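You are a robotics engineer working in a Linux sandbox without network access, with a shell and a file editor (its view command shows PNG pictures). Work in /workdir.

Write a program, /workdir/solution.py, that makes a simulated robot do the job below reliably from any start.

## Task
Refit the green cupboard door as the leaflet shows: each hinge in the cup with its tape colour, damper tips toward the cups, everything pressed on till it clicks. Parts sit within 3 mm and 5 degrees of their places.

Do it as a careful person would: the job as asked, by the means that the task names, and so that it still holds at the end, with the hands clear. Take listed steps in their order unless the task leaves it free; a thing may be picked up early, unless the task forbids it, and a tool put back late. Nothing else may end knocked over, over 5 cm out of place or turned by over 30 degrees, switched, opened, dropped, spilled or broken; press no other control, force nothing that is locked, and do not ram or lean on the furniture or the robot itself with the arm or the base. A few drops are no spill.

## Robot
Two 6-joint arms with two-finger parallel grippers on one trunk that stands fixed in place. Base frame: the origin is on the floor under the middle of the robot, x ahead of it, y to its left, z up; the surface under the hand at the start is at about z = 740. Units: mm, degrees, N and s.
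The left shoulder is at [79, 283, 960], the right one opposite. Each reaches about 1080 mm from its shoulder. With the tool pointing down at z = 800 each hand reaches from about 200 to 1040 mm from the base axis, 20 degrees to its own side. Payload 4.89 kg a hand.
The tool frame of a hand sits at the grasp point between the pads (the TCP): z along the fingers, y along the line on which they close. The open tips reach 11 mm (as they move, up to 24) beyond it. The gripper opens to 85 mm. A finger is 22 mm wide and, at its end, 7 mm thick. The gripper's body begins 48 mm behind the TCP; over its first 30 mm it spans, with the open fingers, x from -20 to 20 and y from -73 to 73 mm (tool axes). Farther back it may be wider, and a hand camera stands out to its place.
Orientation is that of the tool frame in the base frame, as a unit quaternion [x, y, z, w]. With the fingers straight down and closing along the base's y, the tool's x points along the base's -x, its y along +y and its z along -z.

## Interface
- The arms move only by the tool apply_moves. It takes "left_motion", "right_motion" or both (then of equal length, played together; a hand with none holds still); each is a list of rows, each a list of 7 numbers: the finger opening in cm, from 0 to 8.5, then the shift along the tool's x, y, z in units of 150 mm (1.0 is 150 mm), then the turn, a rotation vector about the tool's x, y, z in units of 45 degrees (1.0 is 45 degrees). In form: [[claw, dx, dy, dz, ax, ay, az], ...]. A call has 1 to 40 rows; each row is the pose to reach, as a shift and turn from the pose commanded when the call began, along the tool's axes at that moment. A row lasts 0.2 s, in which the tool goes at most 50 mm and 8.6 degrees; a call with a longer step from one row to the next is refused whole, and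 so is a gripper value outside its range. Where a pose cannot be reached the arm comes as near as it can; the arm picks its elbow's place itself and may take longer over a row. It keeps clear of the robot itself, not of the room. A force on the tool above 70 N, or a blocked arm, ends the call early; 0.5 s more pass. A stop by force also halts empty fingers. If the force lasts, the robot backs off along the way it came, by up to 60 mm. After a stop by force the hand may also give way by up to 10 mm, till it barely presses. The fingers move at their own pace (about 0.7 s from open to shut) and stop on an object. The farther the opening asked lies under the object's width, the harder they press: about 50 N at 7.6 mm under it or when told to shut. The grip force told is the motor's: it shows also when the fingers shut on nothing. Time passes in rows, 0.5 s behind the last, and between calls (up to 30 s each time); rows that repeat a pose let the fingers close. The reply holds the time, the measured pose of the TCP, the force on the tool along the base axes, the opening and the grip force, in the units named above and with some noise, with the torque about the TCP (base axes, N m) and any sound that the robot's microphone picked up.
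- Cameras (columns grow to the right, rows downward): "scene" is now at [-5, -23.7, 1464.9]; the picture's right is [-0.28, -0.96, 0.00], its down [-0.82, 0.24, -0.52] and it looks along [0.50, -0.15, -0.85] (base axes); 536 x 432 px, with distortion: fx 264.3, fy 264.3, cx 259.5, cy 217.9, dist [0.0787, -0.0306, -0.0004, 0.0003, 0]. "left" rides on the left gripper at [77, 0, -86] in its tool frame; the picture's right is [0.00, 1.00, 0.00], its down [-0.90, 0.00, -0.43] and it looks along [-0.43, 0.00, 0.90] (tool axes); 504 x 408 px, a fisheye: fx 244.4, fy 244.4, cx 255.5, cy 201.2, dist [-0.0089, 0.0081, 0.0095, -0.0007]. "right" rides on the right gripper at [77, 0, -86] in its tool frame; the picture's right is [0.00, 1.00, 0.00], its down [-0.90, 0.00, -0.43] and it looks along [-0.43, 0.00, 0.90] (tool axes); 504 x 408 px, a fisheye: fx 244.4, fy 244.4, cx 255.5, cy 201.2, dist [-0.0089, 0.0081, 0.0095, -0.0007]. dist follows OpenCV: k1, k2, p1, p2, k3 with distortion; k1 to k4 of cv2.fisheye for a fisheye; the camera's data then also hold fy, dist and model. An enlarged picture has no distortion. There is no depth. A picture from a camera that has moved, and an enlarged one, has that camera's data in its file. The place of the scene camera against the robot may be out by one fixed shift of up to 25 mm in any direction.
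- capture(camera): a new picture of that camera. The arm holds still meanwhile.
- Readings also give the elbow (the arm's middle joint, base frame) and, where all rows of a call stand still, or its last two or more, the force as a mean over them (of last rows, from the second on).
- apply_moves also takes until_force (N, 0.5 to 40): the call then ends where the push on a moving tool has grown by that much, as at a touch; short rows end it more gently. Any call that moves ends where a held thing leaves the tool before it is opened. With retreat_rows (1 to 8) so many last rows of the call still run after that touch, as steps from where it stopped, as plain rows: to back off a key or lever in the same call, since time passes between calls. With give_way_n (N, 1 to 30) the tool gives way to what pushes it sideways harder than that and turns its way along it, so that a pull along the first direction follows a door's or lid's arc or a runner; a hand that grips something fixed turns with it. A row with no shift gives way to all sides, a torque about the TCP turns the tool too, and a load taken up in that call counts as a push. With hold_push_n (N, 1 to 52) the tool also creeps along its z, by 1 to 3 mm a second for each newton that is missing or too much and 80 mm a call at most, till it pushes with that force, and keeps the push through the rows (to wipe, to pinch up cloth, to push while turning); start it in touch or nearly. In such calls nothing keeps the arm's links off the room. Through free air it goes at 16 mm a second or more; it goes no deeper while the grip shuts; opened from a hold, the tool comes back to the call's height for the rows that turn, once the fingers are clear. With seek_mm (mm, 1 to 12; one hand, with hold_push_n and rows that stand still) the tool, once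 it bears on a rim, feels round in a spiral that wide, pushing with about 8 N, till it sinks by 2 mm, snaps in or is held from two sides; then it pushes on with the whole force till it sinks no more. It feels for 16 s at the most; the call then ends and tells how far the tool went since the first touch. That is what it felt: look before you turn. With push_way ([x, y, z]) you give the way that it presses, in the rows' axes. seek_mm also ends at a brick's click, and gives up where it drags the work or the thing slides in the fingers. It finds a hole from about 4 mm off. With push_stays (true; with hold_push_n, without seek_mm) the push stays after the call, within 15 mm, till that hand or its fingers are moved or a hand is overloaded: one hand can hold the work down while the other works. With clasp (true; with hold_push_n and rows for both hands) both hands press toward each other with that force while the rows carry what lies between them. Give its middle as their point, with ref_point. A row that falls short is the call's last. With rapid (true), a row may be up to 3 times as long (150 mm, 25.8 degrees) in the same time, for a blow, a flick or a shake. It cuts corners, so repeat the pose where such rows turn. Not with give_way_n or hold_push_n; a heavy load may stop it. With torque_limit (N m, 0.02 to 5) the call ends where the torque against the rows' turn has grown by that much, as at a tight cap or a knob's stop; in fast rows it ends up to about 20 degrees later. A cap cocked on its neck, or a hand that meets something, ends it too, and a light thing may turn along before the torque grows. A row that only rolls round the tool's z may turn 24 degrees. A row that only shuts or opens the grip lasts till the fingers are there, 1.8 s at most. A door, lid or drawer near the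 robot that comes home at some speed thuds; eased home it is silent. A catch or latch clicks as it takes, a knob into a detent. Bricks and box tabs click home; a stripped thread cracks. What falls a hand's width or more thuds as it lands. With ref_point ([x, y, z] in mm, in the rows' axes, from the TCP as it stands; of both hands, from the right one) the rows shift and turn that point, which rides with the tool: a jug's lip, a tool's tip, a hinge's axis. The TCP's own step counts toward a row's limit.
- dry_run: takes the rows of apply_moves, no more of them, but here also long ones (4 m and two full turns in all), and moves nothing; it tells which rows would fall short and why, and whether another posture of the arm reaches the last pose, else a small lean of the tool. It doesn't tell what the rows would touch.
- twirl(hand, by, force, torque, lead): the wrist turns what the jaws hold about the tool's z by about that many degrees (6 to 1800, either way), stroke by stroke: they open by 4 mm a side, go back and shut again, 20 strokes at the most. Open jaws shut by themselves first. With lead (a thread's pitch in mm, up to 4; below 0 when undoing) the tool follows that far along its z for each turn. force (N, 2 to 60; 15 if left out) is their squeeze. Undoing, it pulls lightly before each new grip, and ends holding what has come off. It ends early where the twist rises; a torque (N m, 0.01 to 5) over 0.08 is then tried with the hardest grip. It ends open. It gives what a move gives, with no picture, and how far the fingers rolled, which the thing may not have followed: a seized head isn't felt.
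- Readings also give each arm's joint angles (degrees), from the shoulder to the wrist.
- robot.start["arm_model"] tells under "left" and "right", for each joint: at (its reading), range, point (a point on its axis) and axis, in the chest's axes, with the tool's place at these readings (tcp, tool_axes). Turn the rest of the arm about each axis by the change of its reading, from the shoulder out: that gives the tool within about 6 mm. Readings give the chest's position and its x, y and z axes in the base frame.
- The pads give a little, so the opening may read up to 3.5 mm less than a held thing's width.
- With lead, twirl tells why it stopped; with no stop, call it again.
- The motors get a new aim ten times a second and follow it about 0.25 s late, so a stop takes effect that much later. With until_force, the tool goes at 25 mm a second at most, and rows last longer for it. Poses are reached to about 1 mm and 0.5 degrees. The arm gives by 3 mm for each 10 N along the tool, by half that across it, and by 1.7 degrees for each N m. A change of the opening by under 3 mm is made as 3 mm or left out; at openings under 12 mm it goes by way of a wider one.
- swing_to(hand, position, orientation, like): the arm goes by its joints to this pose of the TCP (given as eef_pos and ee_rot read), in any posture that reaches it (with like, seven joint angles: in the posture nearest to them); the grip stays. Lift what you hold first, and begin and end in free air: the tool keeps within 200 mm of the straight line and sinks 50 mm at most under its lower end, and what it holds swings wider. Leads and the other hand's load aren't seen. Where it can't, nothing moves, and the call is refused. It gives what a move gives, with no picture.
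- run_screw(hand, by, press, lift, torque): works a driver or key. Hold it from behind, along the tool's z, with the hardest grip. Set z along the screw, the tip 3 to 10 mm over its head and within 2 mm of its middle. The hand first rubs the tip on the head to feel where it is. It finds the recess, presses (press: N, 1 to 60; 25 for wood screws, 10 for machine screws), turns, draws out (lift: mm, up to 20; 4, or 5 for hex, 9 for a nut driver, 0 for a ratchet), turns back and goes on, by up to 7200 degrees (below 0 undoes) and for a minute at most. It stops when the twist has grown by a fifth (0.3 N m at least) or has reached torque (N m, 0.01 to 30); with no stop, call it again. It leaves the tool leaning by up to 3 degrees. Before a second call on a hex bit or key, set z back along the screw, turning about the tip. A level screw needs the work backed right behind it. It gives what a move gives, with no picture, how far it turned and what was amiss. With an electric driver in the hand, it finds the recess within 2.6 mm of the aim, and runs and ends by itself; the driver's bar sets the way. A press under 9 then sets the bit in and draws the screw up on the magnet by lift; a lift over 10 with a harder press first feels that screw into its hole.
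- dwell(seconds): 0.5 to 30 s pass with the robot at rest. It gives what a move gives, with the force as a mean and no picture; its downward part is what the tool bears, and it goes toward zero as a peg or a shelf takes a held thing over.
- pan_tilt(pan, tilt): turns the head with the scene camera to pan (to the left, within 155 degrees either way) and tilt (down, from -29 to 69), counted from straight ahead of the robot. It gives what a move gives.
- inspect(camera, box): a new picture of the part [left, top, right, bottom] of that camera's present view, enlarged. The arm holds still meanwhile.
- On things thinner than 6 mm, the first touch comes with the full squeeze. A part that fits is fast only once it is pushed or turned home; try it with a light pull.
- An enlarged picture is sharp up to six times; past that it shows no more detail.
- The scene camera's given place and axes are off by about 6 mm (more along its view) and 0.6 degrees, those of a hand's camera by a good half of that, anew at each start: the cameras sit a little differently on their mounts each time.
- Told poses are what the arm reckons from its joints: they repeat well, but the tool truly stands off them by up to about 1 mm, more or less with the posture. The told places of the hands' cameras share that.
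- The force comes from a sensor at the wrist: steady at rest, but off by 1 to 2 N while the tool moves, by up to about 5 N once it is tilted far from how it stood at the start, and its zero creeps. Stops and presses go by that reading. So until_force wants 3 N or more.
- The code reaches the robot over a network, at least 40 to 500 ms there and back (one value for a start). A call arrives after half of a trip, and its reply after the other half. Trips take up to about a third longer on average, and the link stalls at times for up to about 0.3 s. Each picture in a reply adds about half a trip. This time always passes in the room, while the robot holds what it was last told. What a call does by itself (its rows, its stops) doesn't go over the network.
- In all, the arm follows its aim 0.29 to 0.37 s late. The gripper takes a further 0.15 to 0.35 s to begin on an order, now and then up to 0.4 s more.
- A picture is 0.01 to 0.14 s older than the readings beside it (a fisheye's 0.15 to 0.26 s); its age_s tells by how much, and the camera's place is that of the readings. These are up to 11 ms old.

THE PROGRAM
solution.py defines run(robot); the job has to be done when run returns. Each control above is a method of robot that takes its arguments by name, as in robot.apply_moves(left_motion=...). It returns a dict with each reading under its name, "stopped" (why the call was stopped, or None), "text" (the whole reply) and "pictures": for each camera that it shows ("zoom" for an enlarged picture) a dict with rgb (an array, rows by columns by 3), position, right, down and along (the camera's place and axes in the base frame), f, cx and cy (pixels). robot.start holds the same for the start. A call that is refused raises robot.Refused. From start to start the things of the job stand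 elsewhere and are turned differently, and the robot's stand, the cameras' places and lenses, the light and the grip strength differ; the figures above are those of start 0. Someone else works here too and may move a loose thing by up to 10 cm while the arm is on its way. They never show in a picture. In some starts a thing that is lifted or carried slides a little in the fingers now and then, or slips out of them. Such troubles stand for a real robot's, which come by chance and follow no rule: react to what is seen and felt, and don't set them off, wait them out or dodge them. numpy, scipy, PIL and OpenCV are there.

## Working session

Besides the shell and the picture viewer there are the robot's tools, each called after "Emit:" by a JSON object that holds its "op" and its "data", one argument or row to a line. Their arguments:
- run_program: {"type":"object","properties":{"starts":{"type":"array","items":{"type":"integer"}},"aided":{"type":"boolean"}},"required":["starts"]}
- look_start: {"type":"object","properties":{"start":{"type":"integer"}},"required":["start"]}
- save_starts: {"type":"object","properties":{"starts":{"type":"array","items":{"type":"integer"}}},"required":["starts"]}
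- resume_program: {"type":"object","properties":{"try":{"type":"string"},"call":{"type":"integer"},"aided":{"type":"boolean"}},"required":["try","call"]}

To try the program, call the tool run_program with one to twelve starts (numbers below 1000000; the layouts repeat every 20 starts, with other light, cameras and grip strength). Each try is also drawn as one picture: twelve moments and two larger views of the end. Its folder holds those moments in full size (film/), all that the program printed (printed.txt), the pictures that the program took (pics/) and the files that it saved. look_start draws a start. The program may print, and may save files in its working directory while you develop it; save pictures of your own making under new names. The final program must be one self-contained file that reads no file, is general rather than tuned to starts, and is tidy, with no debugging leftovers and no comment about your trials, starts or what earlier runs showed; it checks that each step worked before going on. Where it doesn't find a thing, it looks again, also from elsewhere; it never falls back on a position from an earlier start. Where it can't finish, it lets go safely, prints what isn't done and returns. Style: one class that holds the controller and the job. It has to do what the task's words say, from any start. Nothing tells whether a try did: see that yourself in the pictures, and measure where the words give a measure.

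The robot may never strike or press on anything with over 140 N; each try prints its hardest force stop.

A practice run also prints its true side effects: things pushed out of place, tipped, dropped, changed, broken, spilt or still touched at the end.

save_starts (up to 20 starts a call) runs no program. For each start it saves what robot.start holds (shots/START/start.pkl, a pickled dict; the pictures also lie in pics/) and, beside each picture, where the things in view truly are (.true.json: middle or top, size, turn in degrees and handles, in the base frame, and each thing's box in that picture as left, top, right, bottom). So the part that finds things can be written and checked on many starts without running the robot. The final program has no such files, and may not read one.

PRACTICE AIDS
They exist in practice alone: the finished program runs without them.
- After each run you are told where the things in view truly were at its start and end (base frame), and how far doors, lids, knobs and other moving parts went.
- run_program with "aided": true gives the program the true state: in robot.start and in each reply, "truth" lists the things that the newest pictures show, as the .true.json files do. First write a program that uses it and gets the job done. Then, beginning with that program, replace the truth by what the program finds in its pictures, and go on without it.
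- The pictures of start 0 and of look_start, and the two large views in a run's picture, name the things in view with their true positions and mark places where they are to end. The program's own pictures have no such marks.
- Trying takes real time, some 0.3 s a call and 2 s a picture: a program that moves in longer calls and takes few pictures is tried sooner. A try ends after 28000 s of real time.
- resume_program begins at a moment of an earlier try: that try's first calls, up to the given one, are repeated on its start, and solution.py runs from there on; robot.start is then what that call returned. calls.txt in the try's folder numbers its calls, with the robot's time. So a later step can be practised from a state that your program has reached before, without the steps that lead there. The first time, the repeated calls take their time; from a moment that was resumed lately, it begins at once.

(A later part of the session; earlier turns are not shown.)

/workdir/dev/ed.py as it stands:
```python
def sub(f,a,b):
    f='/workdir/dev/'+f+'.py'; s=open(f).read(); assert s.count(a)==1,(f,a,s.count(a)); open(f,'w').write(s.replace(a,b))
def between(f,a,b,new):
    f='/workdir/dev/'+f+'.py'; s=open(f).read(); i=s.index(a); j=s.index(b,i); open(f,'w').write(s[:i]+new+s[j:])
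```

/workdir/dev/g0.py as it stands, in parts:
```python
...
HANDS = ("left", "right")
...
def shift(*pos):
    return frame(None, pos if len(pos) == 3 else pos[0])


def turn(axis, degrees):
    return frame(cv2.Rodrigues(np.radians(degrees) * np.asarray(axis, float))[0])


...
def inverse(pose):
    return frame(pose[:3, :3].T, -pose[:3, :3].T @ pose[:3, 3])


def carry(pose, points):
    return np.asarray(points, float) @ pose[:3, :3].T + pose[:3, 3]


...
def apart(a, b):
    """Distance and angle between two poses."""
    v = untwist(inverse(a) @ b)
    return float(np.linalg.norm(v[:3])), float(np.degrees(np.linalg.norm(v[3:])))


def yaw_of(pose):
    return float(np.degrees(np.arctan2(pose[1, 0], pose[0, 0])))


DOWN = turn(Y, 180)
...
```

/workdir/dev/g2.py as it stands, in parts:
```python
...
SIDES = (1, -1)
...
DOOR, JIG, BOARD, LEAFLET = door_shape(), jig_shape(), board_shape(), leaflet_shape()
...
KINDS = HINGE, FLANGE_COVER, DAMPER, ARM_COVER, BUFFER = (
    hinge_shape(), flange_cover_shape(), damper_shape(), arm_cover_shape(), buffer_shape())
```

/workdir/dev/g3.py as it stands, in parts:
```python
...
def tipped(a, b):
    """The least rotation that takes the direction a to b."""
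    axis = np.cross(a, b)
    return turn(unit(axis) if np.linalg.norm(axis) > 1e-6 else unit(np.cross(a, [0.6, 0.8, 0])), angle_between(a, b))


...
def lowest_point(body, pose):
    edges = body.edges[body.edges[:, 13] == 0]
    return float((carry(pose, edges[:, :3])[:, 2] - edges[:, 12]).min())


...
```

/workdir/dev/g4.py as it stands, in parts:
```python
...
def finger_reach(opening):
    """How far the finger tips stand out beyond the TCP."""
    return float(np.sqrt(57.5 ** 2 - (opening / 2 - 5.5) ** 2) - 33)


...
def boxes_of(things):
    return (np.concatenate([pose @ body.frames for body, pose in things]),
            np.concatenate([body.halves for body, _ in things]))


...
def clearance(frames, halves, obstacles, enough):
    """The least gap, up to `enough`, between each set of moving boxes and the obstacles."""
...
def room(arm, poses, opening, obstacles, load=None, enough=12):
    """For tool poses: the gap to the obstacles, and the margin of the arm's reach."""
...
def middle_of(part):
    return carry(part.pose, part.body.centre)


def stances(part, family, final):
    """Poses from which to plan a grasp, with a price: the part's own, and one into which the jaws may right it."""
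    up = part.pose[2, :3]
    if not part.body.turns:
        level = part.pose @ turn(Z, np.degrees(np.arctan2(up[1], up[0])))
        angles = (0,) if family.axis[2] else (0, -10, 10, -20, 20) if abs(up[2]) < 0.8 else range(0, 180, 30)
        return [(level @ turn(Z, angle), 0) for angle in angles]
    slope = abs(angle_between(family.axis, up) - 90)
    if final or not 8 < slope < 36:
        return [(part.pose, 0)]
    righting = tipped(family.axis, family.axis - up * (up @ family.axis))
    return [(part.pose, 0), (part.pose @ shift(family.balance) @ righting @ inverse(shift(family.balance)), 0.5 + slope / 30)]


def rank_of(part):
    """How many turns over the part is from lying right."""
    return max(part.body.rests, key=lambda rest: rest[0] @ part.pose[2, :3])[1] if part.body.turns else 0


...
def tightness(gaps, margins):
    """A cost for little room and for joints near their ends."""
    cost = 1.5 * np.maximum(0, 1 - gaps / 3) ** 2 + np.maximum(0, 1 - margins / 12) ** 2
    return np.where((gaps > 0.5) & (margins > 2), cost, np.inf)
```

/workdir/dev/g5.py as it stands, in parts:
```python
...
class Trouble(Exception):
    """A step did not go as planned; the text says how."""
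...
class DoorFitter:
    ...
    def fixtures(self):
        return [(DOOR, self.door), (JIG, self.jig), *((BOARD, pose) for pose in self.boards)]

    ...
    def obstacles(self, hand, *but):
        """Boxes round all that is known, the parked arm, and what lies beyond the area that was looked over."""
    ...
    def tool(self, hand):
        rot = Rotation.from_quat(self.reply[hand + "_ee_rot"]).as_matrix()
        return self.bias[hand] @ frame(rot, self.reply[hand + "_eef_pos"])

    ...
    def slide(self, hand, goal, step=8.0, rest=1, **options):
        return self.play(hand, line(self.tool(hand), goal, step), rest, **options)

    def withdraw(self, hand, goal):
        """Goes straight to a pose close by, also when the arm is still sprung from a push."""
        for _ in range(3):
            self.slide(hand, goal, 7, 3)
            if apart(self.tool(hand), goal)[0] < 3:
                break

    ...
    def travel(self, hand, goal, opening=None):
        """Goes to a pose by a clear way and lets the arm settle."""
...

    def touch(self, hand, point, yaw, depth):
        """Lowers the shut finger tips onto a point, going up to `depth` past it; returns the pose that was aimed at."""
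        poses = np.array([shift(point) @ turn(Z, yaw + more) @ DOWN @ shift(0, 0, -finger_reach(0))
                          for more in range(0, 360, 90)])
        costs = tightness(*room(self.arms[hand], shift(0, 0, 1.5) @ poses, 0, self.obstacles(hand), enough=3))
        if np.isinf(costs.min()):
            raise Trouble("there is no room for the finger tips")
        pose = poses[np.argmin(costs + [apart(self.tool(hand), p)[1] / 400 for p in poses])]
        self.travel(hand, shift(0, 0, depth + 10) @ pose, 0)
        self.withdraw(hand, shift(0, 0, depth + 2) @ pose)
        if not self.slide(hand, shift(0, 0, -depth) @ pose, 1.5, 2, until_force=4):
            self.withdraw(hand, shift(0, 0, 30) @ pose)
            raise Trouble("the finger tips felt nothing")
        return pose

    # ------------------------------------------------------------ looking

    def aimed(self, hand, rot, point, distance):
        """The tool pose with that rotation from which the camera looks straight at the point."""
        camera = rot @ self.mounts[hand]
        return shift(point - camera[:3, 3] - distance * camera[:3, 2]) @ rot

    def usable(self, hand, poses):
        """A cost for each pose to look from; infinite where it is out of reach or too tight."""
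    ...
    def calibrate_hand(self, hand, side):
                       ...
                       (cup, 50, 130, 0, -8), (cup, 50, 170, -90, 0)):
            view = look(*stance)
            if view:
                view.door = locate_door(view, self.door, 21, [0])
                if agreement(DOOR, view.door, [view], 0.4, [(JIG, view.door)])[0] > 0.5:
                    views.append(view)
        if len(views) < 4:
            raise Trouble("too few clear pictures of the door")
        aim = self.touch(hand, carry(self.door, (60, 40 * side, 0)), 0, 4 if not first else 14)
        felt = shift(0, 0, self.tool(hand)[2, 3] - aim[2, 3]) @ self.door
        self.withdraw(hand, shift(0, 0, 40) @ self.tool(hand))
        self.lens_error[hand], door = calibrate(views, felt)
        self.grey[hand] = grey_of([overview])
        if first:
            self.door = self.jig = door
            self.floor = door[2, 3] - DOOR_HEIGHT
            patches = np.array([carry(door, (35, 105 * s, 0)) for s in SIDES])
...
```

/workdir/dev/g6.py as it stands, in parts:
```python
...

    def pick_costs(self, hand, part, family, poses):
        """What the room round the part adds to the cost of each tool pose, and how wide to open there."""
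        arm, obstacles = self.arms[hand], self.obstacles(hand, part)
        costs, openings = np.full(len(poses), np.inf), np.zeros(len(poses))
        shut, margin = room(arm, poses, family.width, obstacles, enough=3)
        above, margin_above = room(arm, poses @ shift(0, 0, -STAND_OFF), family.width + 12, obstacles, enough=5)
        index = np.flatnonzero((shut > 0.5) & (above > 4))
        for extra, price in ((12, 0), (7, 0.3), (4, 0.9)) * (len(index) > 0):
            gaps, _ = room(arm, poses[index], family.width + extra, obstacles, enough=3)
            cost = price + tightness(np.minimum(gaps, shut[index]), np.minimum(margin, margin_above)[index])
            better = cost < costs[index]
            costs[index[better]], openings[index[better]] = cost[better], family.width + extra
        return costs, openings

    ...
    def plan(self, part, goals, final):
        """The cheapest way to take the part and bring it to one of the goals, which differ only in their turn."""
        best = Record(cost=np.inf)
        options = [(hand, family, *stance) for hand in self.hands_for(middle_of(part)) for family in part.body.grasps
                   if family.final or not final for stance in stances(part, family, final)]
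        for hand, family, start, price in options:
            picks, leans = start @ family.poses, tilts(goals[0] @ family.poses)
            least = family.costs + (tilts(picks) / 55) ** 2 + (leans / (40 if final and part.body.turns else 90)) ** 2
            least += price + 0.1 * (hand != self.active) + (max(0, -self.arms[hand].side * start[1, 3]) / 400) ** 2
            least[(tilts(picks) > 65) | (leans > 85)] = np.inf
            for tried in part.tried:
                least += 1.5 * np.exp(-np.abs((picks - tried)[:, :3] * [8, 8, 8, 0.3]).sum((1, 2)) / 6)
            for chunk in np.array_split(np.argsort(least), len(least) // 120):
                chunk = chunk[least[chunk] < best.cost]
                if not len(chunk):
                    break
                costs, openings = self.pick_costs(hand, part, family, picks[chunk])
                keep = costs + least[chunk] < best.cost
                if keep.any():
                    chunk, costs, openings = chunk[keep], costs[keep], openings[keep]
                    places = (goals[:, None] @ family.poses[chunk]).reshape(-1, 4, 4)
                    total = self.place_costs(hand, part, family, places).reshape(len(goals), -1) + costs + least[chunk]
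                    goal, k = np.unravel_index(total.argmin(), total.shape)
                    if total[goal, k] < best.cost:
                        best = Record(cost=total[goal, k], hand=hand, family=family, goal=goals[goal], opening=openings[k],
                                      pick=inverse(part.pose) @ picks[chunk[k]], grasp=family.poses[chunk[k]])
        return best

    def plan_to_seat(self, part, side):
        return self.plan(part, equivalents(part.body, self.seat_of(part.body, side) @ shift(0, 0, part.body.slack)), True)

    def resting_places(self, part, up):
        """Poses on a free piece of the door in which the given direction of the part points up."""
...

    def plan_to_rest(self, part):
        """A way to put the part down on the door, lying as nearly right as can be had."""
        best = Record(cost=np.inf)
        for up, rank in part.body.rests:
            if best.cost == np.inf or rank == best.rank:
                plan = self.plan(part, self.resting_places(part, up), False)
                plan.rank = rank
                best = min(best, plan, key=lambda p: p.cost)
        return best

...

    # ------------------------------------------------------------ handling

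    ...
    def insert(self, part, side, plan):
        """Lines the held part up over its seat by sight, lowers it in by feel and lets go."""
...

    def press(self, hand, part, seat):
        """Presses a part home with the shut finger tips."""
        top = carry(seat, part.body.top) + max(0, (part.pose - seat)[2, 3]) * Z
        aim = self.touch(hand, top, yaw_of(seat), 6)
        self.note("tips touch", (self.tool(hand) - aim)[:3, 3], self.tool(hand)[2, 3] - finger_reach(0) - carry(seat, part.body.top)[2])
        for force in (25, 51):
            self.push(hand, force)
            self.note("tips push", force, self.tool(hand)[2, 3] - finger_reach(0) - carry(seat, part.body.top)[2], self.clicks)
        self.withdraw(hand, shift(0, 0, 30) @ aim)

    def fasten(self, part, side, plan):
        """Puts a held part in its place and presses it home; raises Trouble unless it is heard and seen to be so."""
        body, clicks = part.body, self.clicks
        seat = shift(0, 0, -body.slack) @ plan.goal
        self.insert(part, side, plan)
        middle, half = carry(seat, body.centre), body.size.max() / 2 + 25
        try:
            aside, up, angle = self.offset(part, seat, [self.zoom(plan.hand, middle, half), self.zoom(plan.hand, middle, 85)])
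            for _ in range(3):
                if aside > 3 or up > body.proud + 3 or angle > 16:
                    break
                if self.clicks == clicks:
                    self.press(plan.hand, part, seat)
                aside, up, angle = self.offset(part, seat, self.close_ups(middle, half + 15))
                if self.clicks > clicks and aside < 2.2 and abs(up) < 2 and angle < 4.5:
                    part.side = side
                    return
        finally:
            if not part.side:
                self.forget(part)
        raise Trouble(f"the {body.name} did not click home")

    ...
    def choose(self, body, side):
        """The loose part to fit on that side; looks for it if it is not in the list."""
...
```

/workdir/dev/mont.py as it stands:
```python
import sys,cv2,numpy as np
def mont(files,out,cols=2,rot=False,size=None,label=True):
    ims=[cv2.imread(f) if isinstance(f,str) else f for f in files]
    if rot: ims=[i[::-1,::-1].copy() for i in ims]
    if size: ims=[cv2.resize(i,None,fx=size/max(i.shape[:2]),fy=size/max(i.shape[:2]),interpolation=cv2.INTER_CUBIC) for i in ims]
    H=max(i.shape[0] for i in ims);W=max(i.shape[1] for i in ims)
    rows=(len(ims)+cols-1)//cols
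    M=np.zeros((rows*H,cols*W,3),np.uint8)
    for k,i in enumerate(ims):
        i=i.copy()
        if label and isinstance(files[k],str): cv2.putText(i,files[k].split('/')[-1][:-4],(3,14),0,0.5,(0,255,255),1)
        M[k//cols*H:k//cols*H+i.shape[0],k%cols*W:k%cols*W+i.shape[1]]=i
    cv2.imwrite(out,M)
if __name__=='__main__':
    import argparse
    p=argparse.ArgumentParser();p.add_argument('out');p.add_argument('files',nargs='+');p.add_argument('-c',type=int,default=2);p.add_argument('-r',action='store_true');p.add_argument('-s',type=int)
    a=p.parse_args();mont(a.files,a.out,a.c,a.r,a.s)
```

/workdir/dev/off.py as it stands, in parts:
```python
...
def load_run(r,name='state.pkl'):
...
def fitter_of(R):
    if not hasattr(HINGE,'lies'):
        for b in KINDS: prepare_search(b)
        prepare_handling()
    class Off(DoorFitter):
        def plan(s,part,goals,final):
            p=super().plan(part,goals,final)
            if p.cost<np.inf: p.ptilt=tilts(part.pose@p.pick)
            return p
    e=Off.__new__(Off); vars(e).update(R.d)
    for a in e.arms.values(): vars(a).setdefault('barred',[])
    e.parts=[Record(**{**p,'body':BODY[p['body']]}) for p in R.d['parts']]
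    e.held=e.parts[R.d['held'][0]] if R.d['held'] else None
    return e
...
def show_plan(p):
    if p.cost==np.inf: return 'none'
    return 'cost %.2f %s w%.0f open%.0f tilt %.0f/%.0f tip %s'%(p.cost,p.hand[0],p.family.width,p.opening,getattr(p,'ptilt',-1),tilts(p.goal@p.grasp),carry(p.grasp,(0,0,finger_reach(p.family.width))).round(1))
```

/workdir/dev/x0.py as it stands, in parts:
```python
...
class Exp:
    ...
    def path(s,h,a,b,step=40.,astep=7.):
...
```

```bash
cd /workdir; cat dev/ed.py; python3 - <<'EOF'
import sys; sys.path.insert(0,'/workdir/dev')
from ed import *
sub('g4','''        angles = (0,) if family.axis[2] else (0, -10, 10, -20, 20) if abs(up[2]) < 0.8 else range(0, 180, 30)
        return [(level @ turn(Z, angle), 0) for angle in angles]
''','''        if abs(up[2]) > 0.8:
            return [(level @ turn(Z, angle), 0) for angle in range(0, 180, 30)]
        askew = [(shift(middle_of(part)) @ turn(Z, angle) @ shift(-middle_of(part)) @ level, 1 + abs(angle) / 20)
                 for angle in (-15, 15, -30, 30, -45, 45) if not final]
        return [(level @ turn(Z, angle), 0) for angle in ((0,) if family.axis[2] else (0, -10, 10, -20, 20))] + askew
''')
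sub('g4','"""Poses from which to plan a grasp, with a price: the part\'s own, and one into which the jaws may right it."""',
 '"""Poses from which to plan a grasp, with a price: the part\'s own, and some into which the jaws may turn it."""')
sub('g6','''    def pick_costs(self, hand, part, family, poses):
''','''    def pick_costs(self, hand, part, family, poses, askew):
''')
sub('g6','''        for extra, price in ((12, 0), (7, 0.3), (4, 0.9)) * (len(index) > 0):
            gaps, _ = room(arm, poses[index], family.width + extra, obstacles, enough=3)
''','''        obstacles = self.obstacles(hand) if askew else obstacles
        for extra, price in ((12, 0), (7, 0.3), (4, 0.9), *[(17, 0.3)] * askew) * (len(index) > 0):
            gaps, _ = room(arm, poses[index], family.width + extra, obstacles, enough=3)
''')
sub('g6','self.pick_costs(hand, part, family, picks[chunk])','self.pick_costs(hand, part, family, picks[chunk], bool(price))')
between('g6','    def plan_to_rest(','    # ------------------------------------------------------------ handling','''    def plan_to_rest(self, part, onward=lambda pose: 0):
        """A way to put the part down on the door, lying as nearly right as can be had; onward prices going on from there."""
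        best = Record(cost=np.inf)
        for up, rank in part.body.rests:
            goals = self.resting_places(part, up)
            while len(goals) and (best.cost == np.inf or rank == best.rank):
                plan = self.plan(part, goals, False)
                if plan.cost >= best.cost:
                    break
                rest_of_way = onward(plan.goal)
                plan.cost, plan.rank = plan.cost + rest_of_way, rank
                best = min(best, plan, key=lambda p: p.cost)
                goals = goals[[rest_of_way > 4 and apart(goal, plan.goal)[1] > 45 for goal in goals]]
        return best

    def plan_step(self, part, side):
        """The plan for the part's next move, and whether it leads to its seat or to a rest on the way."""
        def onward(pose):
            now, part.pose = part.pose, pose
            cost = self.plan_to_seat(part, side).cost
            part.pose = now
            return 0.6 + min(cost, 8)

        direct = self.plan_to_seat(part, side)
        if direct.cost > 1:
            rest = self.plan_to_rest(part, onward)
            on_door = (np.abs(carry(inverse(self.door), middle_of(part))[:2]) < (60, 100)).all()
            if rest.cost < direct.cost and (rest.rank < rank_of(part) or not on_door or part.tried or direct.cost > 5):
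                return rest, False
        return direct, True

''')
between('g5','    def touch(','    # ------------------------------------------------------------ looking','''    def touch(self, hands, point, yaw, depth):
        """Lowers one hand's shut finger tips onto a point, going up to `depth` past it; returns the pose aimed at."""
        poses = np.array([shift(point) @ turn(Z, yaw + more) @ DOWN @ shift(0, 0, -finger_reach(0))
                          for more in range(0, 360, 90)])
        costs = np.array([tightness(*room(self.arms[hand], shift(0, 0, 1.5) @ poses, 0, self.obstacles(hand), enough=3))
                          + [apart(self.tool(hand), p)[1] / 400 + 0.4 * (hand != self.active) for p in poses]
                          for hand in hands])
        if np.isinf(costs.min()):
            raise Trouble("there is no room for the finger tips")
        which, k = np.unravel_index(costs.argmin(), costs.shape)
        hand, pose = hands[which], poses[k]
        self.travel(hand, shift(0, 0, depth + 10) @ pose, 0)
        self.withdraw(hand, shift(0, 0, depth + 2) @ pose)
        if not self.slide(hand, shift(0, 0, -depth) @ pose, 1.5, 2, until_force=4):
            self.withdraw(hand, shift(0, 0, 30) @ pose)
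            raise Trouble("the finger tips felt nothing")
        return pose

''')
sub('g5','aim = self.touch(hand, carry','aim = self.touch([hand], carry')
sub('g6','def press(self, hand, part, seat):','def press(self, part, seat):')
sub('g6','''        aim = self.touch(hand, top, yaw_of(seat), 6)
''','''        aim = self.touch(HANDS, top, yaw_of(seat) * bool(part.body.turns), 6)
        hand = self.active
''')
sub('g6','self.press(plan.hand, part, seat)','self.press(part, seat)')
EOF
dev/o <<'EOF'
for r,st,side in (('018_start30','state587.pkl',-1),('018_start32','state627.pkl',1),('018_start21','state596.pkl',-1),('018_start21','state573.pkl',-1)):
    S=load_run(r,st); e=fitter_of(S); e.note=lambda *a:None
    p=e.choose(BUFFER,side); t=time.time()
    plan,final=e.plan_step(p,side); print(r,final,show_plan(plan),round(time.time()-t,1), plan.goal[:3,2], (p.pose@plan.pick)[:3,1], p.pose[:3,2])
EOF
```

```text
def sub(f,a,b):
    f='/workdir/dev/'+f+'.py'; s=open(f).read(); assert s.count(a)==1,(f,a,s.count(a)); open(f,'w').write(s.replace(a,b))
def between(f,a,b,new):
    f='/workdir/dev/'+f+'.py'; s=open(f).read(); i=s.index(a); j=s.index(b,i); open(f,'w').write(s[:i]+new+s[j:])Traceback (most recent call last):
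  File "/tmp/o_4850.py", line 1892, in <module>
    p=e.choose(BUFFER,side); t=time.time()
  File "/tmp/o_4850.py", line 1753, in choose
    while self.lost:
          ^^^^^^^^^
AttributeError: 'Off' object has no attribute 'lost'
```

```bash
cd /workdir; sed -i "s/e=Off.__new__(Off); vars(e).update(R.d)/e=Off.__new__(Off); vars(e).update(R.d); e.lost=[]; e.note=lambda *a:None/" dev/off.py
dev/o <<'EOF'
for r,st,side in (('018_start30','state587.pkl',-1),('018_start32','state627.pkl',1),('018_start21','state596.pkl',-1),('018_start21','state573.pkl',-1)):
    S=load_run(r,st); e=fitter_of(S)
    p=e.choose(BUFFER,side); t=time.time()
    plan,final=e.plan_step(p,side); print(r,final,show_plan(plan),round(time.time()-t,1), plan.goal[:3,2], (p.pose@plan.pick)[:3,1], p.pose[:3,2])
EOF
```

```text
018_start30 False cost 5.29 r w18 open30 tilt 1/0 tip [-4.  -0.   1.8] 6.6 [-1.  0.  0.] [ 0.96 -0.27  0.01] [ 0.7  -0.71  0.01]
018_start32 False cost 4.58 r w14 open26 tilt 1/2 tip [-4.2  0.  13.4] 6.3 [-1.  0.  0.] [-0.59  0.81  0.  ] [-0.63 -0.78  0.01]
018_start21 False cost 2.78 r w14 open26 tilt 1/2 tip [-3.9 -0.   4.6] 3.5 [-1.  0.  0.] [-0.51  0.86 -0.  ] [ 0.86  0.51 -0.02]
018_start21 False cost 2.79 r w18 open30 tilt 0/0 tip [-4.  -0.   1.8] 5.8 [-1.  0.  0.] [ 0.96  0.26 -0.  ] [ 0.96  0.26 -0.  ]
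```

```bash
cd /workdir; cat > /tmp/mc.py <<'EOF'
rng=np.random.default_rng(int(sys.argv[1]))
states=[('018_start30','state587.pkl'),('018_start21','state596.pkl'),('018_start23','state601.pkl'),('018_start32','state627.pkl')]
for it in range(70):
    r,st=states[it%4]; S=load_run(r,st); e=fitter_of(S)
    body=[BUFFER,BUFFER,ARM_COVER,DAMPER,FLANGE_COVER][it%5]
    e.parts=[p for p in e.parts if p.side and KINDS.index(p.body)<KINDS.index(body)]
    ob=boxes_of(e.fixtures())
    while True:
        up=body.rests[rng.integers(len(body.rests))][0] if body is not BUFFER else X
        lie=tipped(up,Z)@shift(-body.centre); lie=shift(0,0,-lowest_point(body,lie))@lie
        pose=shift(e.door[0,3]+rng.uniform(-170,200),e.door[1,3]+rng.uniform(-240,240),e.floor)@turn(Z,rng.uniform(0,360))@lie
        fr,hv=boxes_of([(body,pose)]); g=clearance(fr[None],hv,ob,30)[0]
        rel=np.abs(carry(pose,body.centre)-e.door[:3,3])
        if 2<g<9 and not(rel[0]<110 and rel[1]<180): break
    p=Record(body=body,pose=pose,side=None,tried=[],tape=None); e.parts.append(p)
    t=time.time(); plan,final=e.plan_step(p,SIDES[it//5%2])
    print(r[-2:],body.name,up,(middle_of(p)-e.door[:3,3]).round(),'gap %.1f'%g,final,show_plan(plan)[:44],round(time.time()-t),flush=True)
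EOF
(dev/o 1 < /tmp/mc.py > /tmp/mc1.txt &) ; timeout 560 dev/o 2 < /tmp/mc.py > /tmp/mc2.txt; cat /tmp/mc1.txt /tmp/mc2.txt | wc -l; cat /tmp/mc1.txt /tmp/mc2.txt | grep none
```

```text
0Traceback (most recent call last):
  File "/tmp/o_4891.py", line 1895, in <module>
    e.parts=[p for p in e.parts if p.side and KINDS.index(p.body)<KINDS.index(body)]
                                              ~~~~~~~~~~~^^^^^^^^
ValueError: operands could not be broadcast together with shapes (988,14) (331,14) 
Traceback (most recent call last):
  File "/tmp/o_4889.py", line 1895, in <module>
    e.parts=[p for p in e.parts if p.side and KINDS.index(p.body)<KINDS.index(body)]
                                              ~~~~~~~~~~~^^^^^^^^
ValueError: operands could not be broadcast together with shapes (988,14) (331,14) 
```

```bash
cd /workdir; sed -i 's/KINDS.index(p.body)<KINDS.index(body)/list(BODY).index(p.body.name)<list(BODY).index(body.name)/' /tmp/mc.py
(timeout 550 dev/o 1 < /tmp/mc.py > /tmp/mc1.txt &) ; timeout 560 dev/o 2 < /tmp/mc.py > /tmp/mc2.txt; cat /tmp/mc1.txt /tmp/mc2.txt | wc -l; cat /tmp/mc1.txt /tmp/mc2.txt | grep none
```

```text
140
21 buffer [1. 0. 0.] [186. 108. -24.] gap 6.3 True none 13
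23 arm cover [1. 0. 0.] [-127.   59.  -18.] gap 3.6 True none 1
32 damper [-0. -1. -0.] [  -0. -210.  -18.] gap 2.6 True none 0
21 buffer [1. 0. 0.] [128.  51. -24.] gap 4.5 True none 12
23 buffer [1. 0. 0.] [188.  98. -24.] gap 8.7 True none 12
30 damper [0. 1. 0.] [-119.  207.  -18.] gap 6.8 True none 0
21 arm cover [1. 0. 0.] [193. -79. -18.] gap 8.6 True none 1
23 damper [-1. -0. -0.] [-89. 200. -11.] gap 4.9 True none 1
32 buffer [1. 0. 0.] [ 24. 205. -24.] gap 2.4 True none 12
21 damper [0. 1. 0.] [188. 128. -18.] gap 5.9 True none 0
32 arm cover [1. 0. 0.] [  73. -198.  -18.] gap 4.2 True none 1
23 arm cover [1. 0. 0.] [190.  44. -18.] gap 7.3 True none 1
32 arm cover [-0. -0. -1.] [191.  50. -24.] gap 6.9 True none 1
30 damper [-1. -0. -0.] [185. 101. -11.] gap 2.1 True none 1
23 buffer [1. 0. 0.] [136. 156. -24.] gap 6.0 True none 13
23 damper [-0. -1. -0.] [-138.   87.  -18.] gap 4.7 True none 0
23 buffer [1. 0. 0.] [184.  84. -24.] gap 5.0 True none 12
23 flange cover [1. 0. 0.] [-149.  -64.  -19.] gap 4.3 True none 0
32 buffer [1. 0. 0.] [122.  80. -24.] gap 2.9 True none 11
23 damper [0. 1. 0.] [-92. 210. -18.] gap 3.1 True none 0
30 damper [-1. -0. -0.] [-131.  -82.  -11.] gap 8.0 True none 1
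21 damper [0. 1. 0.] [  90. -205.  -18.] gap 2.8 True none 0
21 arm cover [1. 0. 0.] [-126.  -63.  -18.] gap 2.2 True none 1
23 damper [0. 1. 0.] [147. 159. -18.] gap 3.4 True none 0
32 flange cover [1. 0. 0.] [-152.   92.  -19.] gap 6.7 True none 1
23 arm cover [1. 0. 0.] [187. -14. -18.] gap 3.1 True none 1
32 damper [-0. -0. -1.] [192. -76. -19.] gap 5.5 True none 1
32 arm cover [-1. -0. -0.] [-129.   -8.  -18.] gap 5.1 True none 1
```

```bash
cd /workdir; dev/o <<'EOF'
import re
for d in sorted(glob.glob('/workdir/runs/01[68]_*')):
    L=[l[4:] for l in open(d+'/log.txt') if l.startswith('  >')]
    for i,l in enumerate(L):
        if 'no longer lies' in l or 'met something' in l or 'did not shut' in l:
            s0=[x for x in L[:i] if x.startswith('STATE')][-1].split()[1]
            s1=[x for x in L[i:] if x.startswith('STATE')]
            if not s1: continue
            s1=s1[0].split()[1]
            try: a=fitter_of(load_run(d,f'state{s0}.pkl')); b=fitter_of(load_run(d,f'state{s1}.pkl'))
            except Exception as x: print(x); continue
            gone=[p for p in a.parts if not any(np.allclose(p.pose,q.pose,atol=2) for q in b.parts)]
            new=[p for p in b.parts if not any(np.allclose(p.pose,q.pose,atol=2) for q in a.parts)]
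            for p in new:
                fr,hv=boxes_of([(p.body,p.pose)]); 
                g=clearance(fr[None],hv,boxes_of([(JIG,b.jig)]+[(BOARD,x) for x in b.boards]),80)[0]
                print(d[-11:],p.body.name,[(middle_of(q)-a.door[:3,3]).round() for q in gone],'->',(middle_of(p)-a.door[:3,3]).round(),'gap %.0f'%g)
            if not new: print(d[-11:],l.strip(),'not found at once')
EOF
```

```text
016_start25 arm cover [array([ 228., -205.,  -24.])] -> [ 158. -176.  -24.] gap 18
016_start27 hinge [array([110., 285.,  -5.])] -> [ 39. 268.  -9.] gap 0
018_start23 arm cover [array([-167., -164.,  -24.])] -> [-130. -199.  -24.] gap 14
018_start24 buffer [array([-133., -220.,  -24.])] -> [ -69. -227.  -24.] gap 31
018_start29 TROUBLE the buffer no longer lies where it was seen [1788s] not found at once
018_start35 flange cover [array([ 33., 360., -18.])] -> [ 33. 359. -21.] gap -0
018_start35 damper [array([218., 326., -19.])] -> [223. 276. -19.] gap 20
018_start36 damper [array([   5., -233.,  -19.])] -> [ -69. -208.  -19.] gap 20
```

```bash
cd /workdir; dev/b
```

```text
built
```

Emit:
{"op": "run_program", "data": {
  "starts": [21,23,30,32,37,38,39,40],
  "aided": true
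}}

```text
start 21: the program ran to its end; ended at 1665 s after 903 calls; force stops 0; side effects: none; picture: runs/019_start21/film.png
truly, at the start (base frame, mm): blue taped hinge middle [538.0, 170.0, 761.0], turned -168.0 degrees; yellow taped hinge middle [472.0, -542.0, 751.0], turned 4.0 degrees; flange cover middle [544.0, 44.0, 745.0], turned 29.0 degrees; flange cover middle [291.0, -393.0, 755.0], turned 54.0 degrees; hinge damper middle [382.0, 82.0, 752.0], turned -111.0 degrees; hinge damper middle [353.0, -524.0, 752.0], turned 109.0 degrees; arm cover middle [312.0, 244.0, 747.0], turned -85.0 degrees; arm cover middle [439.0, -378.0, 757.0], turned -77.0 degrees; door buffer middle [215.0, -62.0, 747.0], turned -41.0 degrees; door buffer middle [408.0, -338.0, 747.0], turned -165.0 degrees; leaflet middle [737.0, -139.0, 873.0], turned -79.0 degrees; green cupboard door middle [375.0, -130.0, 761.0], turned -90.0 degrees; fittings board middle [405.0, 155.0, 752.0], turned -90.0 degrees; fittings board middle [405.0, -415.0, 752.0], turned -90.0 degrees
truly, at the end (base frame, mm): blue taped hinge middle [508.0, -26.0, 776.0], turned -90.0 degrees; yellow taped hinge middle [508.0, -236.0, 776.0], turned -90.0 degrees; flange cover middle [453.0, -26.0, 777.0], turned -90.0 degrees; flange cover middle [452.0, -236.0, 777.0], turned -90.0 degrees; hinge damper middle [492.0, -26.0, 793.0], turned -90.0 degrees; hinge damper middle [491.0, -236.0, 793.0], turned -90.0 degrees; arm cover middle [529.0, -26.0, 788.0], turned 90.0 degrees; arm cover middle [529.0, -236.0, 788.0], turned 90.0 degrees; door buffer middle [215.0, -62.0, 747.0], turned -41.0 degrees; door buffer middle [350.0, -131.0, 778.0], turned -60.0 degrees
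Trying again: the arm cover no longer lies where it was seen.
Giving up: the buffer could not be fitted.
Not done: left buffer, right buffer.
real 2298 cpu 150

start 23: the program ran to its end; ended at 1201 s after 625 calls; force stops 0; side effects: none; picture: runs/019_start23/film.png
truly, at the start (base frame, mm): blue taped hinge middle [568.0, -19.0, 761.0], turned -6.0 degrees; yellow taped hinge middle [522.0, -534.0, 766.0], turned -90.0 degrees; flange cover middle [351.0, 26.0, 755.0], turned 172.0 degrees; flange cover middle [306.0, -691.0, 745.0], turned 8.0 degrees; hinge damper middle [484.0, 7.0, 762.0], turned -79.0 degrees; hinge damper middle [219.0, -318.0, 752.0], turned -100.0 degrees; arm cover middle [293.0, -42.0, 757.0], turned -49.0 degrees; arm cover middle [208.0, -444.0, 747.0], turned -111.0 degrees; door buffer middle [254.0, 97.0, 747.0], turned 124.0 degrees; door buffer middle [223.0, -616.0, 747.0], turned -51.0 degrees; knurled piston nut middle [440.0, -980.0, 875.0], turned -90.0 degrees; brass gland middle [440.0, -980.0, 855.0], turned -90.0 degrees; blue packing ring middle [440.0, -980.0, 843.0], turned -90.0 degrees; leather packing ring middle [440.0, -980.0, 832.0], turned -90.0 degrees; blue packing ring middle [440.0, -980.0, 821.0], turned -90.0 degrees; new piston seal middle [440.0, -980.0, 809.0], turned -90.0 degrees
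truly, at the end (base frame, mm): blue taped hinge middle [507.0, -174.0, 776.0], turned -90.0 degrees; yellow taped hinge middle [509.0, -384.0, 776.0], turned -90.0 degrees; flange cover middle [452.0, -174.0, 777.0], turned 89.0 degrees; flange cover middle [453.0, -384.0, 777.0], turned 90.0 degrees; hinge damper middle [491.0, -174.0, 793.0], turned -90.0 degrees; hinge damper middle [492.0, -384.0, 793.0], turned -90.0 degrees; arm cover middle [529.0, -174.0, 788.0], turned -91.0 degrees; arm cover middle [529.0, -384.0, 788.0], turned 90.0 degrees; door buffer middle [287.0, -129.0, 773.0], turned 44.0 degrees; door buffer middle [288.0, -429.0, 773.0], turned -53.0 degrees
Trying again: the hinge no longer lies where it was seen.
The door is refitted.
real 1731 cpu 120

start 30: the program ran to its end; ended at 1625 s after 722 calls; force stops 0; side effects: none; picture: runs/019_start30/film.png
truly, at the start (base frame, mm): blue taped hinge middle [607.0, 175.0, 766.0], turned 128.0 degrees; yellow taped hinge middle [753.0, -366.0, 751.0], turned -152.0 degrees; flange cover middle [653.0, 35.0, 745.0], turned 34.0 degrees; flange cover middle [516.0, -424.0, 755.0], turned 7.0 degrees; hinge damper middle [359.0, 236.0, 752.0], turned -158.0 degrees; hinge damper middle [439.0, -567.0, 752.0], turned 152.0 degrees; arm cover middle [420.0, 243.0, 747.0], turned 86.0 degrees; arm cover middle [655.0, -524.0, 747.0], turned -39.0 degrees; door buffer middle [323.0, 99.0, 747.0], turned 12.0 degrees; door buffer middle [453.0, -340.0, 747.0], turned 136.0 degrees; green cupboard door middle [475.0, -130.0, 761.0], turned -90.0 degrees; fittings board middle [505.0, 155.0, 752.0], turned -90.0 degrees; leaflet middle [825.0, -55.0, 873.0],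 turned -95.0 degrees; fittings board middle [505.0, -415.0, 752.0], turned -90.0 degrees
truly, at the end (base frame, mm): blue taped hinge middle [608.0, -26.0, 776.0], turned -90.0 degrees; yellow taped hinge middle [608.0, -236.0, 776.0], turned -90.0 degrees; flange cover middle [552.0, -236.0, 777.0], turned -90.0 degrees; flange cover middle [553.0, -26.0, 777.0], turned 90.0 degrees; hinge damper middle [592.0, -26.0, 793.0], turned -90.0 degrees; hinge damper middle [591.0, -236.0, 793.0], turned -90.0 degrees; arm cover middle [629.0, -26.0, 788.0], turned 91.0 degrees; arm cover middle [629.0, -236.0, 788.0], turned -90.0 degrees; door buffer middle [388.0, 19.0, 773.0], turned 46.0 degrees; door buffer middle [387.0, -281.0, 773.0], turned -110.0 degrees
Trying again: the flange cover no longer lies where it was seen.
Trying again: the left hand did not get there (stopped in row 14 (left hand): the held thing left the tool; the commanded pose is now the measured one).
The door is refitted.
real 2231 cpu 128

start 32: the program ran to its end; ended at 1704 s after 947 calls; force stops 0; side effects: none; picture: runs/019_start32/film.png
truly, at the start (base frame, mm): blue taped hinge middle [589.0, 20.0, 759.0], turned -18.0 degrees; yellow taped hinge middle [609.0, -674.0, 755.0], turned 41.0 degrees; flange cover middle [732.0, 79.0, 745.0], turned -179.0 degrees; flange cover middle [365.0, -603.0, 745.0], turned 115.0 degrees; hinge damper middle [383.0, 70.0, 752.0], turned -13.0 degrees; hinge damper middle [702.0, -468.0, 752.0], turned -167.0 degrees; arm cover middle [380.0, -78.0, 747.0], turned -27.0 degrees; arm cover middle [439.0, -556.0, 753.0], turned 90.0 degrees; door buffer middle [388.0, -134.0, 747.0], turned 50.0 degrees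; door buffer middle [430.0, -677.0, 747.0], turned 103.0 degrees; green cupboard door middle [525.0, -280.0, 761.0], turned -90.0 degrees; fittings board middle [573.0, -7.0, 752.0], turned -91.0 degrees; fittings board middle [597.0, -590.0, 752.0], turned -90.0 degrees; leaflet middle [904.0, -399.0, 873.0], turned -85.0 degrees
truly, at the end (base frame, mm): blue taped hinge middle [658.0, -174.0, 776.0], turned -90.0 degrees; yellow taped hinge middle [659.0, -384.0, 776.0], turned -90.0 degrees; flange cover middle [603.0, -174.0, 777.0], turned 90.0 degrees; flange cover middle [603.0, -384.0, 777.0], turned 90.0 degrees; hinge damper middle [641.0, -174.0, 793.0], turned -90.0 degrees; hinge damper middle [642.0, -384.0, 793.0], turned -90.0 degrees; arm cover middle [679.0, -174.0, 788.0], turned 90.0 degrees; arm cover middle [679.0, -384.0, 788.0], turned 90.0 degrees; door buffer middle [641.0, -347.0, 747.0], turned 12.0 degrees
Trying again: the right hand did not get there (stopped in row 33 (right hand): the held thing left the tool; the commanded pose is now the measured one).
Giving up: the buffer is not to be found.
Not done: left buffer.
real 2284 cpu 142

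start 37: the program ran to its end; ended at 1882 s after 995 calls; force stops 0; side effects: kd buffer0 on the floor; picture: runs/019_start37/film.png
truly, at the start (base frame, mm): blue taped hinge middle [625.0, 94.0, 766.0], turned -68.0 degrees; yellow taped hinge middle [489.0, -602.0, 751.0], turned -3.0 degrees; flange cover middle [674.0, -16.0, 745.0], turned -57.0 degrees; flange cover middle [326.0, -234.0, 745.0], turned 79.0 degrees; hinge damper middle [315.0, 160.0, 752.0], turned -116.0 degrees; hinge damper middle [398.0, -626.0, 752.0], turned -164.0 degrees; arm cover middle [441.0, 204.0, 747.0], turned 136.0 degrees; arm cover middle [519.0, -396.0, 752.0], turned -174.0 degrees; door buffer middle [423.0, 26.0, 747.0], turned 5.0 degrees; door buffer middle [710.0, -523.0, 747.0], turned 34.0 degrees; green cupboard door middle [475.0, -180.0, 761.0], turned -90.0 degrees; leaflet middle [851.0, -114.0, 873.0], turned -88.0 degrees; fittings board middle [505.0, 105.0, 752.0], turned -90.0 degrees; fittings board middle [505.0, -465.0, 752.0], turned -90.0 degrees
truly, at the end (base frame, mm): blue taped hinge middle [607.0, -74.0, 776.0], turned -90.0 degrees; yellow taped hinge middle [608.0, -284.0, 776.0], turned -90.0 degrees; flange cover middle [552.0, -74.0, 777.0], turned -90.0 degrees; flange cover middle [552.0, -284.0, 777.0], turned -90.0 degrees; hinge damper middle [591.0, -74.0, 793.0], turned -90.0 degrees; hinge damper middle [591.0, -284.0, 793.0], turned -89.0 degrees; arm cover middle [629.0, -74.0, 788.0], turned -90.0 degrees; arm cover middle [629.0, -284.0, 788.0], turned -90.0 degrees; door buffer middle [52.0, -259.0, 7.0], turned 153.0 degrees; door buffer middle [387.0, -329.0, 773.0], turned -161.0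 degrees
Trying again: the buffer no longer lies where it was seen.
Trying again: the right hand did not get there (stopped in row 5 (right hand): the held thing left the tool; the commanded pose is now the measured one).
Trying again: the right hand did not get there (stopped in row 15 (right hand): the held thing left the tool; the commanded pose is now the measured one).
Giving up: the buffer is not to be found.
Not done: left buffer.
real 2573 cpu 148

start 38: the program ran to its end; ended at 1361 s after 733 calls; force stops 0; side effects: none; picture: runs/019_start38/film.png
truly, at the start (base frame, mm): blue taped hinge middle [672.0, 260.0, 758.0], turned 37.0 degrees; yellow taped hinge middle [698.0, -440.0, 751.0], turned 111.0 degrees; flange cover middle [560.0, 290.0, 745.0], turned 34.0 degrees; flange cover middle [546.0, -473.0, 745.0], turned 2.0 degrees; hinge damper middle [460.0, 281.0, 752.0], turned 54.0 degrees; hinge damper middle [362.0, -199.0, 752.0], turned 42.0 degrees; arm cover middle [563.0, 140.0, 751.0], turned 27.0 degrees; arm cover middle [449.0, -291.0, 747.0], turned 167.0 degrees; door buffer middle [385.0, -143.0, 747.0], turned 87.0 degrees; door buffer middle [473.0, -469.0, 747.0], turned 94.0 degrees; green cupboard door middle [525.0, -80.0, 761.0], turned -90.0 degrees; fittings board middle [555.0, 205.0, 752.0], turned -90.0 degrees; leaflet middle [899.0, -62.0, 873.0], turned -98.0 degrees
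truly, at the end (base frame, mm): blue taped hinge middle [658.0, 25.0, 776.0], turned -90.0 degrees; yellow taped hinge middle [659.0, -185.0, 776.0], turned -90.0 degrees; flange cover middle [603.0, 25.0, 777.0], turned -90.0 degrees; flange cover middle [603.0, -185.0, 777.0], turned 90.0 degrees; hinge damper middle [642.0, 25.0, 793.0], turned -90.0 degrees; hinge damper middle [642.0, -185.0, 793.0], turned -90.0 degrees; arm cover middle [679.0, -184.0, 788.0], turned 90.0 degrees; arm cover middle [679.0, 25.0, 788.0], turned -90.0 degrees; door buffer middle [438.0, 70.0, 773.0], turned 76.0 degrees
Trying again: the right hand did not get there (stopped in row 5 (right hand): the held thing left the tool; the commanded pose is now the measured one).
The door is refitted.
real 1943 cpu 127

start 39: the program ran to its end; ended at 774 s after 495 calls; force stops 0; side effects: none; picture: runs/019_start39/film.png
truly, at the start (base frame, mm): blue taped hinge middle [686.0, -19.0, 766.0], turned 72.0 degrees; yellow taped hinge middle [748.0, -581.0, 766.0], turned -18.0 degrees; flange cover middle [508.0, -33.0, 755.0], turned -147.0 degrees; flange cover middle [659.0, -641.0, 751.0], turned 85.0 degrees; hinge damper middle [522.0, 94.0, 752.0], turned 58.0 degrees; hinge damper middle [452.0, -497.0, 752.0], turned 83.0 degrees; arm cover middle [418.0, -51.0, 752.0], turned -86.0 degrees; arm cover middle [506.0, -640.0, 747.0], turned 31.0 degrees; door buffer middle [439.0, -309.0, 747.0], turned -64.0 degrees; door buffer middle [430.0, -538.0, 747.0], turned -151.0 degrees; green cupboard door middle [575.0, -280.0, 761.0], turned -90.0 degrees; fittings board middle [578.0, -7.0, 752.0], turned -90.0 degrees; fittings board middle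 [631.0, -557.0, 752.0], turned -91.0 degrees; leaflet middle [899.0, -141.0, 873.0], turned -91.0 degrees
truly, at the end (base frame, mm): blue taped hinge middle [762.0, -61.0, 758.0], turned -160.0 degrees; yellow taped hinge middle [708.0, -385.0, 776.0], turned -90.0 degrees; flange cover middle [508.0, -33.0, 755.0], turned -147.0 degrees; flange cover middle [659.0, -641.0, 751.0], turned 85.0 degrees; hinge damper middle [522.0, 94.0, 752.0], turned 58.0 degrees; hinge damper middle [452.0, -497.0, 752.0], turned 83.0 degrees; arm cover middle [418.0, -51.0, 752.0], turned -86.0 degrees; arm cover middle [506.0, -640.0, 747.0], turned 31.0 degrees; door buffer middle [439.0, -309.0, 747.0], turned -64.0 degrees; door buffer middle [430.0, -538.0, 747.0], turned -151.0 degrees
Trying again: the right hand did not get there (stopped in row 15 (right hand): the held thing left the tool; the commanded pose is now the measured one).
Giving up: the hinge is not to be found.
Not done: left hinge, left flange cover, right flange cover, left damper, right damper, left arm cover, right arm cover, left buffer, right buffer.
real 1048 cpu 85

start 40: the program ran to its end; ended at 1412 s after 707 calls; force stops 0; side effects: none; picture: runs/019_start40/film.png
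truly, at the start (base frame, mm): blue taped hinge middle [561.0, 136.0, 766.0], turned -86.0 degrees; yellow taped hinge middle [291.0, -402.0, 754.0], turned -3.0 degrees; flange cover middle [472.0, 246.0, 745.0], turned 135.0 degrees; flange cover middle [540.0, -490.0, 751.0], turned -143.0 degrees; hinge damper middle [312.0, 212.0, 756.0], turned -137.0 degrees; hinge damper middle [320.0, -555.0, 752.0], turned -171.0 degrees; arm cover middle [405.0, 159.0, 757.0], turned 137.0 degrees; arm cover middle [380.0, -359.0, 751.0], turned 115.0 degrees; door buffer middle [273.0, -169.0, 747.0], turned 25.0 degrees; door buffer middle [618.0, -220.0, 747.0], turned -24.0 degrees; green cupboard door middle [425.0, -130.0, 761.0], turned -90.0 degrees; leaflet middle [778.0, -215.0, 873.0], turned -90.0 degrees; fittings board middle [455.0, -415.0, 752.0], turned -90.0 degrees; fittings board middle [444.0, 149.0, 752.0], turned -88.0 degrees
truly, at the end (base frame, mm): blue taped hinge middle [556.0, -25.0, 776.0], turned -90.0 degrees; yellow taped hinge middle [558.0, -235.0, 776.0], turned -90.0 degrees; flange cover middle [501.0, -25.0, 777.0], turned -89.0 degrees; flange cover middle [502.0, -235.0, 777.0], turned -90.0 degrees; hinge damper middle [540.0, -25.0, 793.0], turned -90.0 degrees; hinge damper middle [541.0, -235.0, 793.0], turned -90.0 degrees; arm cover middle [578.0, -25.0, 788.0], turned -90.0 degrees; arm cover middle [578.0, -235.0, 788.0], turned 90.0 degrees; door buffer middle [336.0, 19.0, 773.0], turned 68.0 degrees; door buffer middle [337.0, -281.0, 773.0], turned -76.0 degrees
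Trying again: the left hand did not get there (stopped in row 29 (left hand): the held thing left the tool; the commanded pose is now the measured one).
Trying again: the buffer no longer lies where it was seen.
The door is refitted.
real 2004 cpu 116
```

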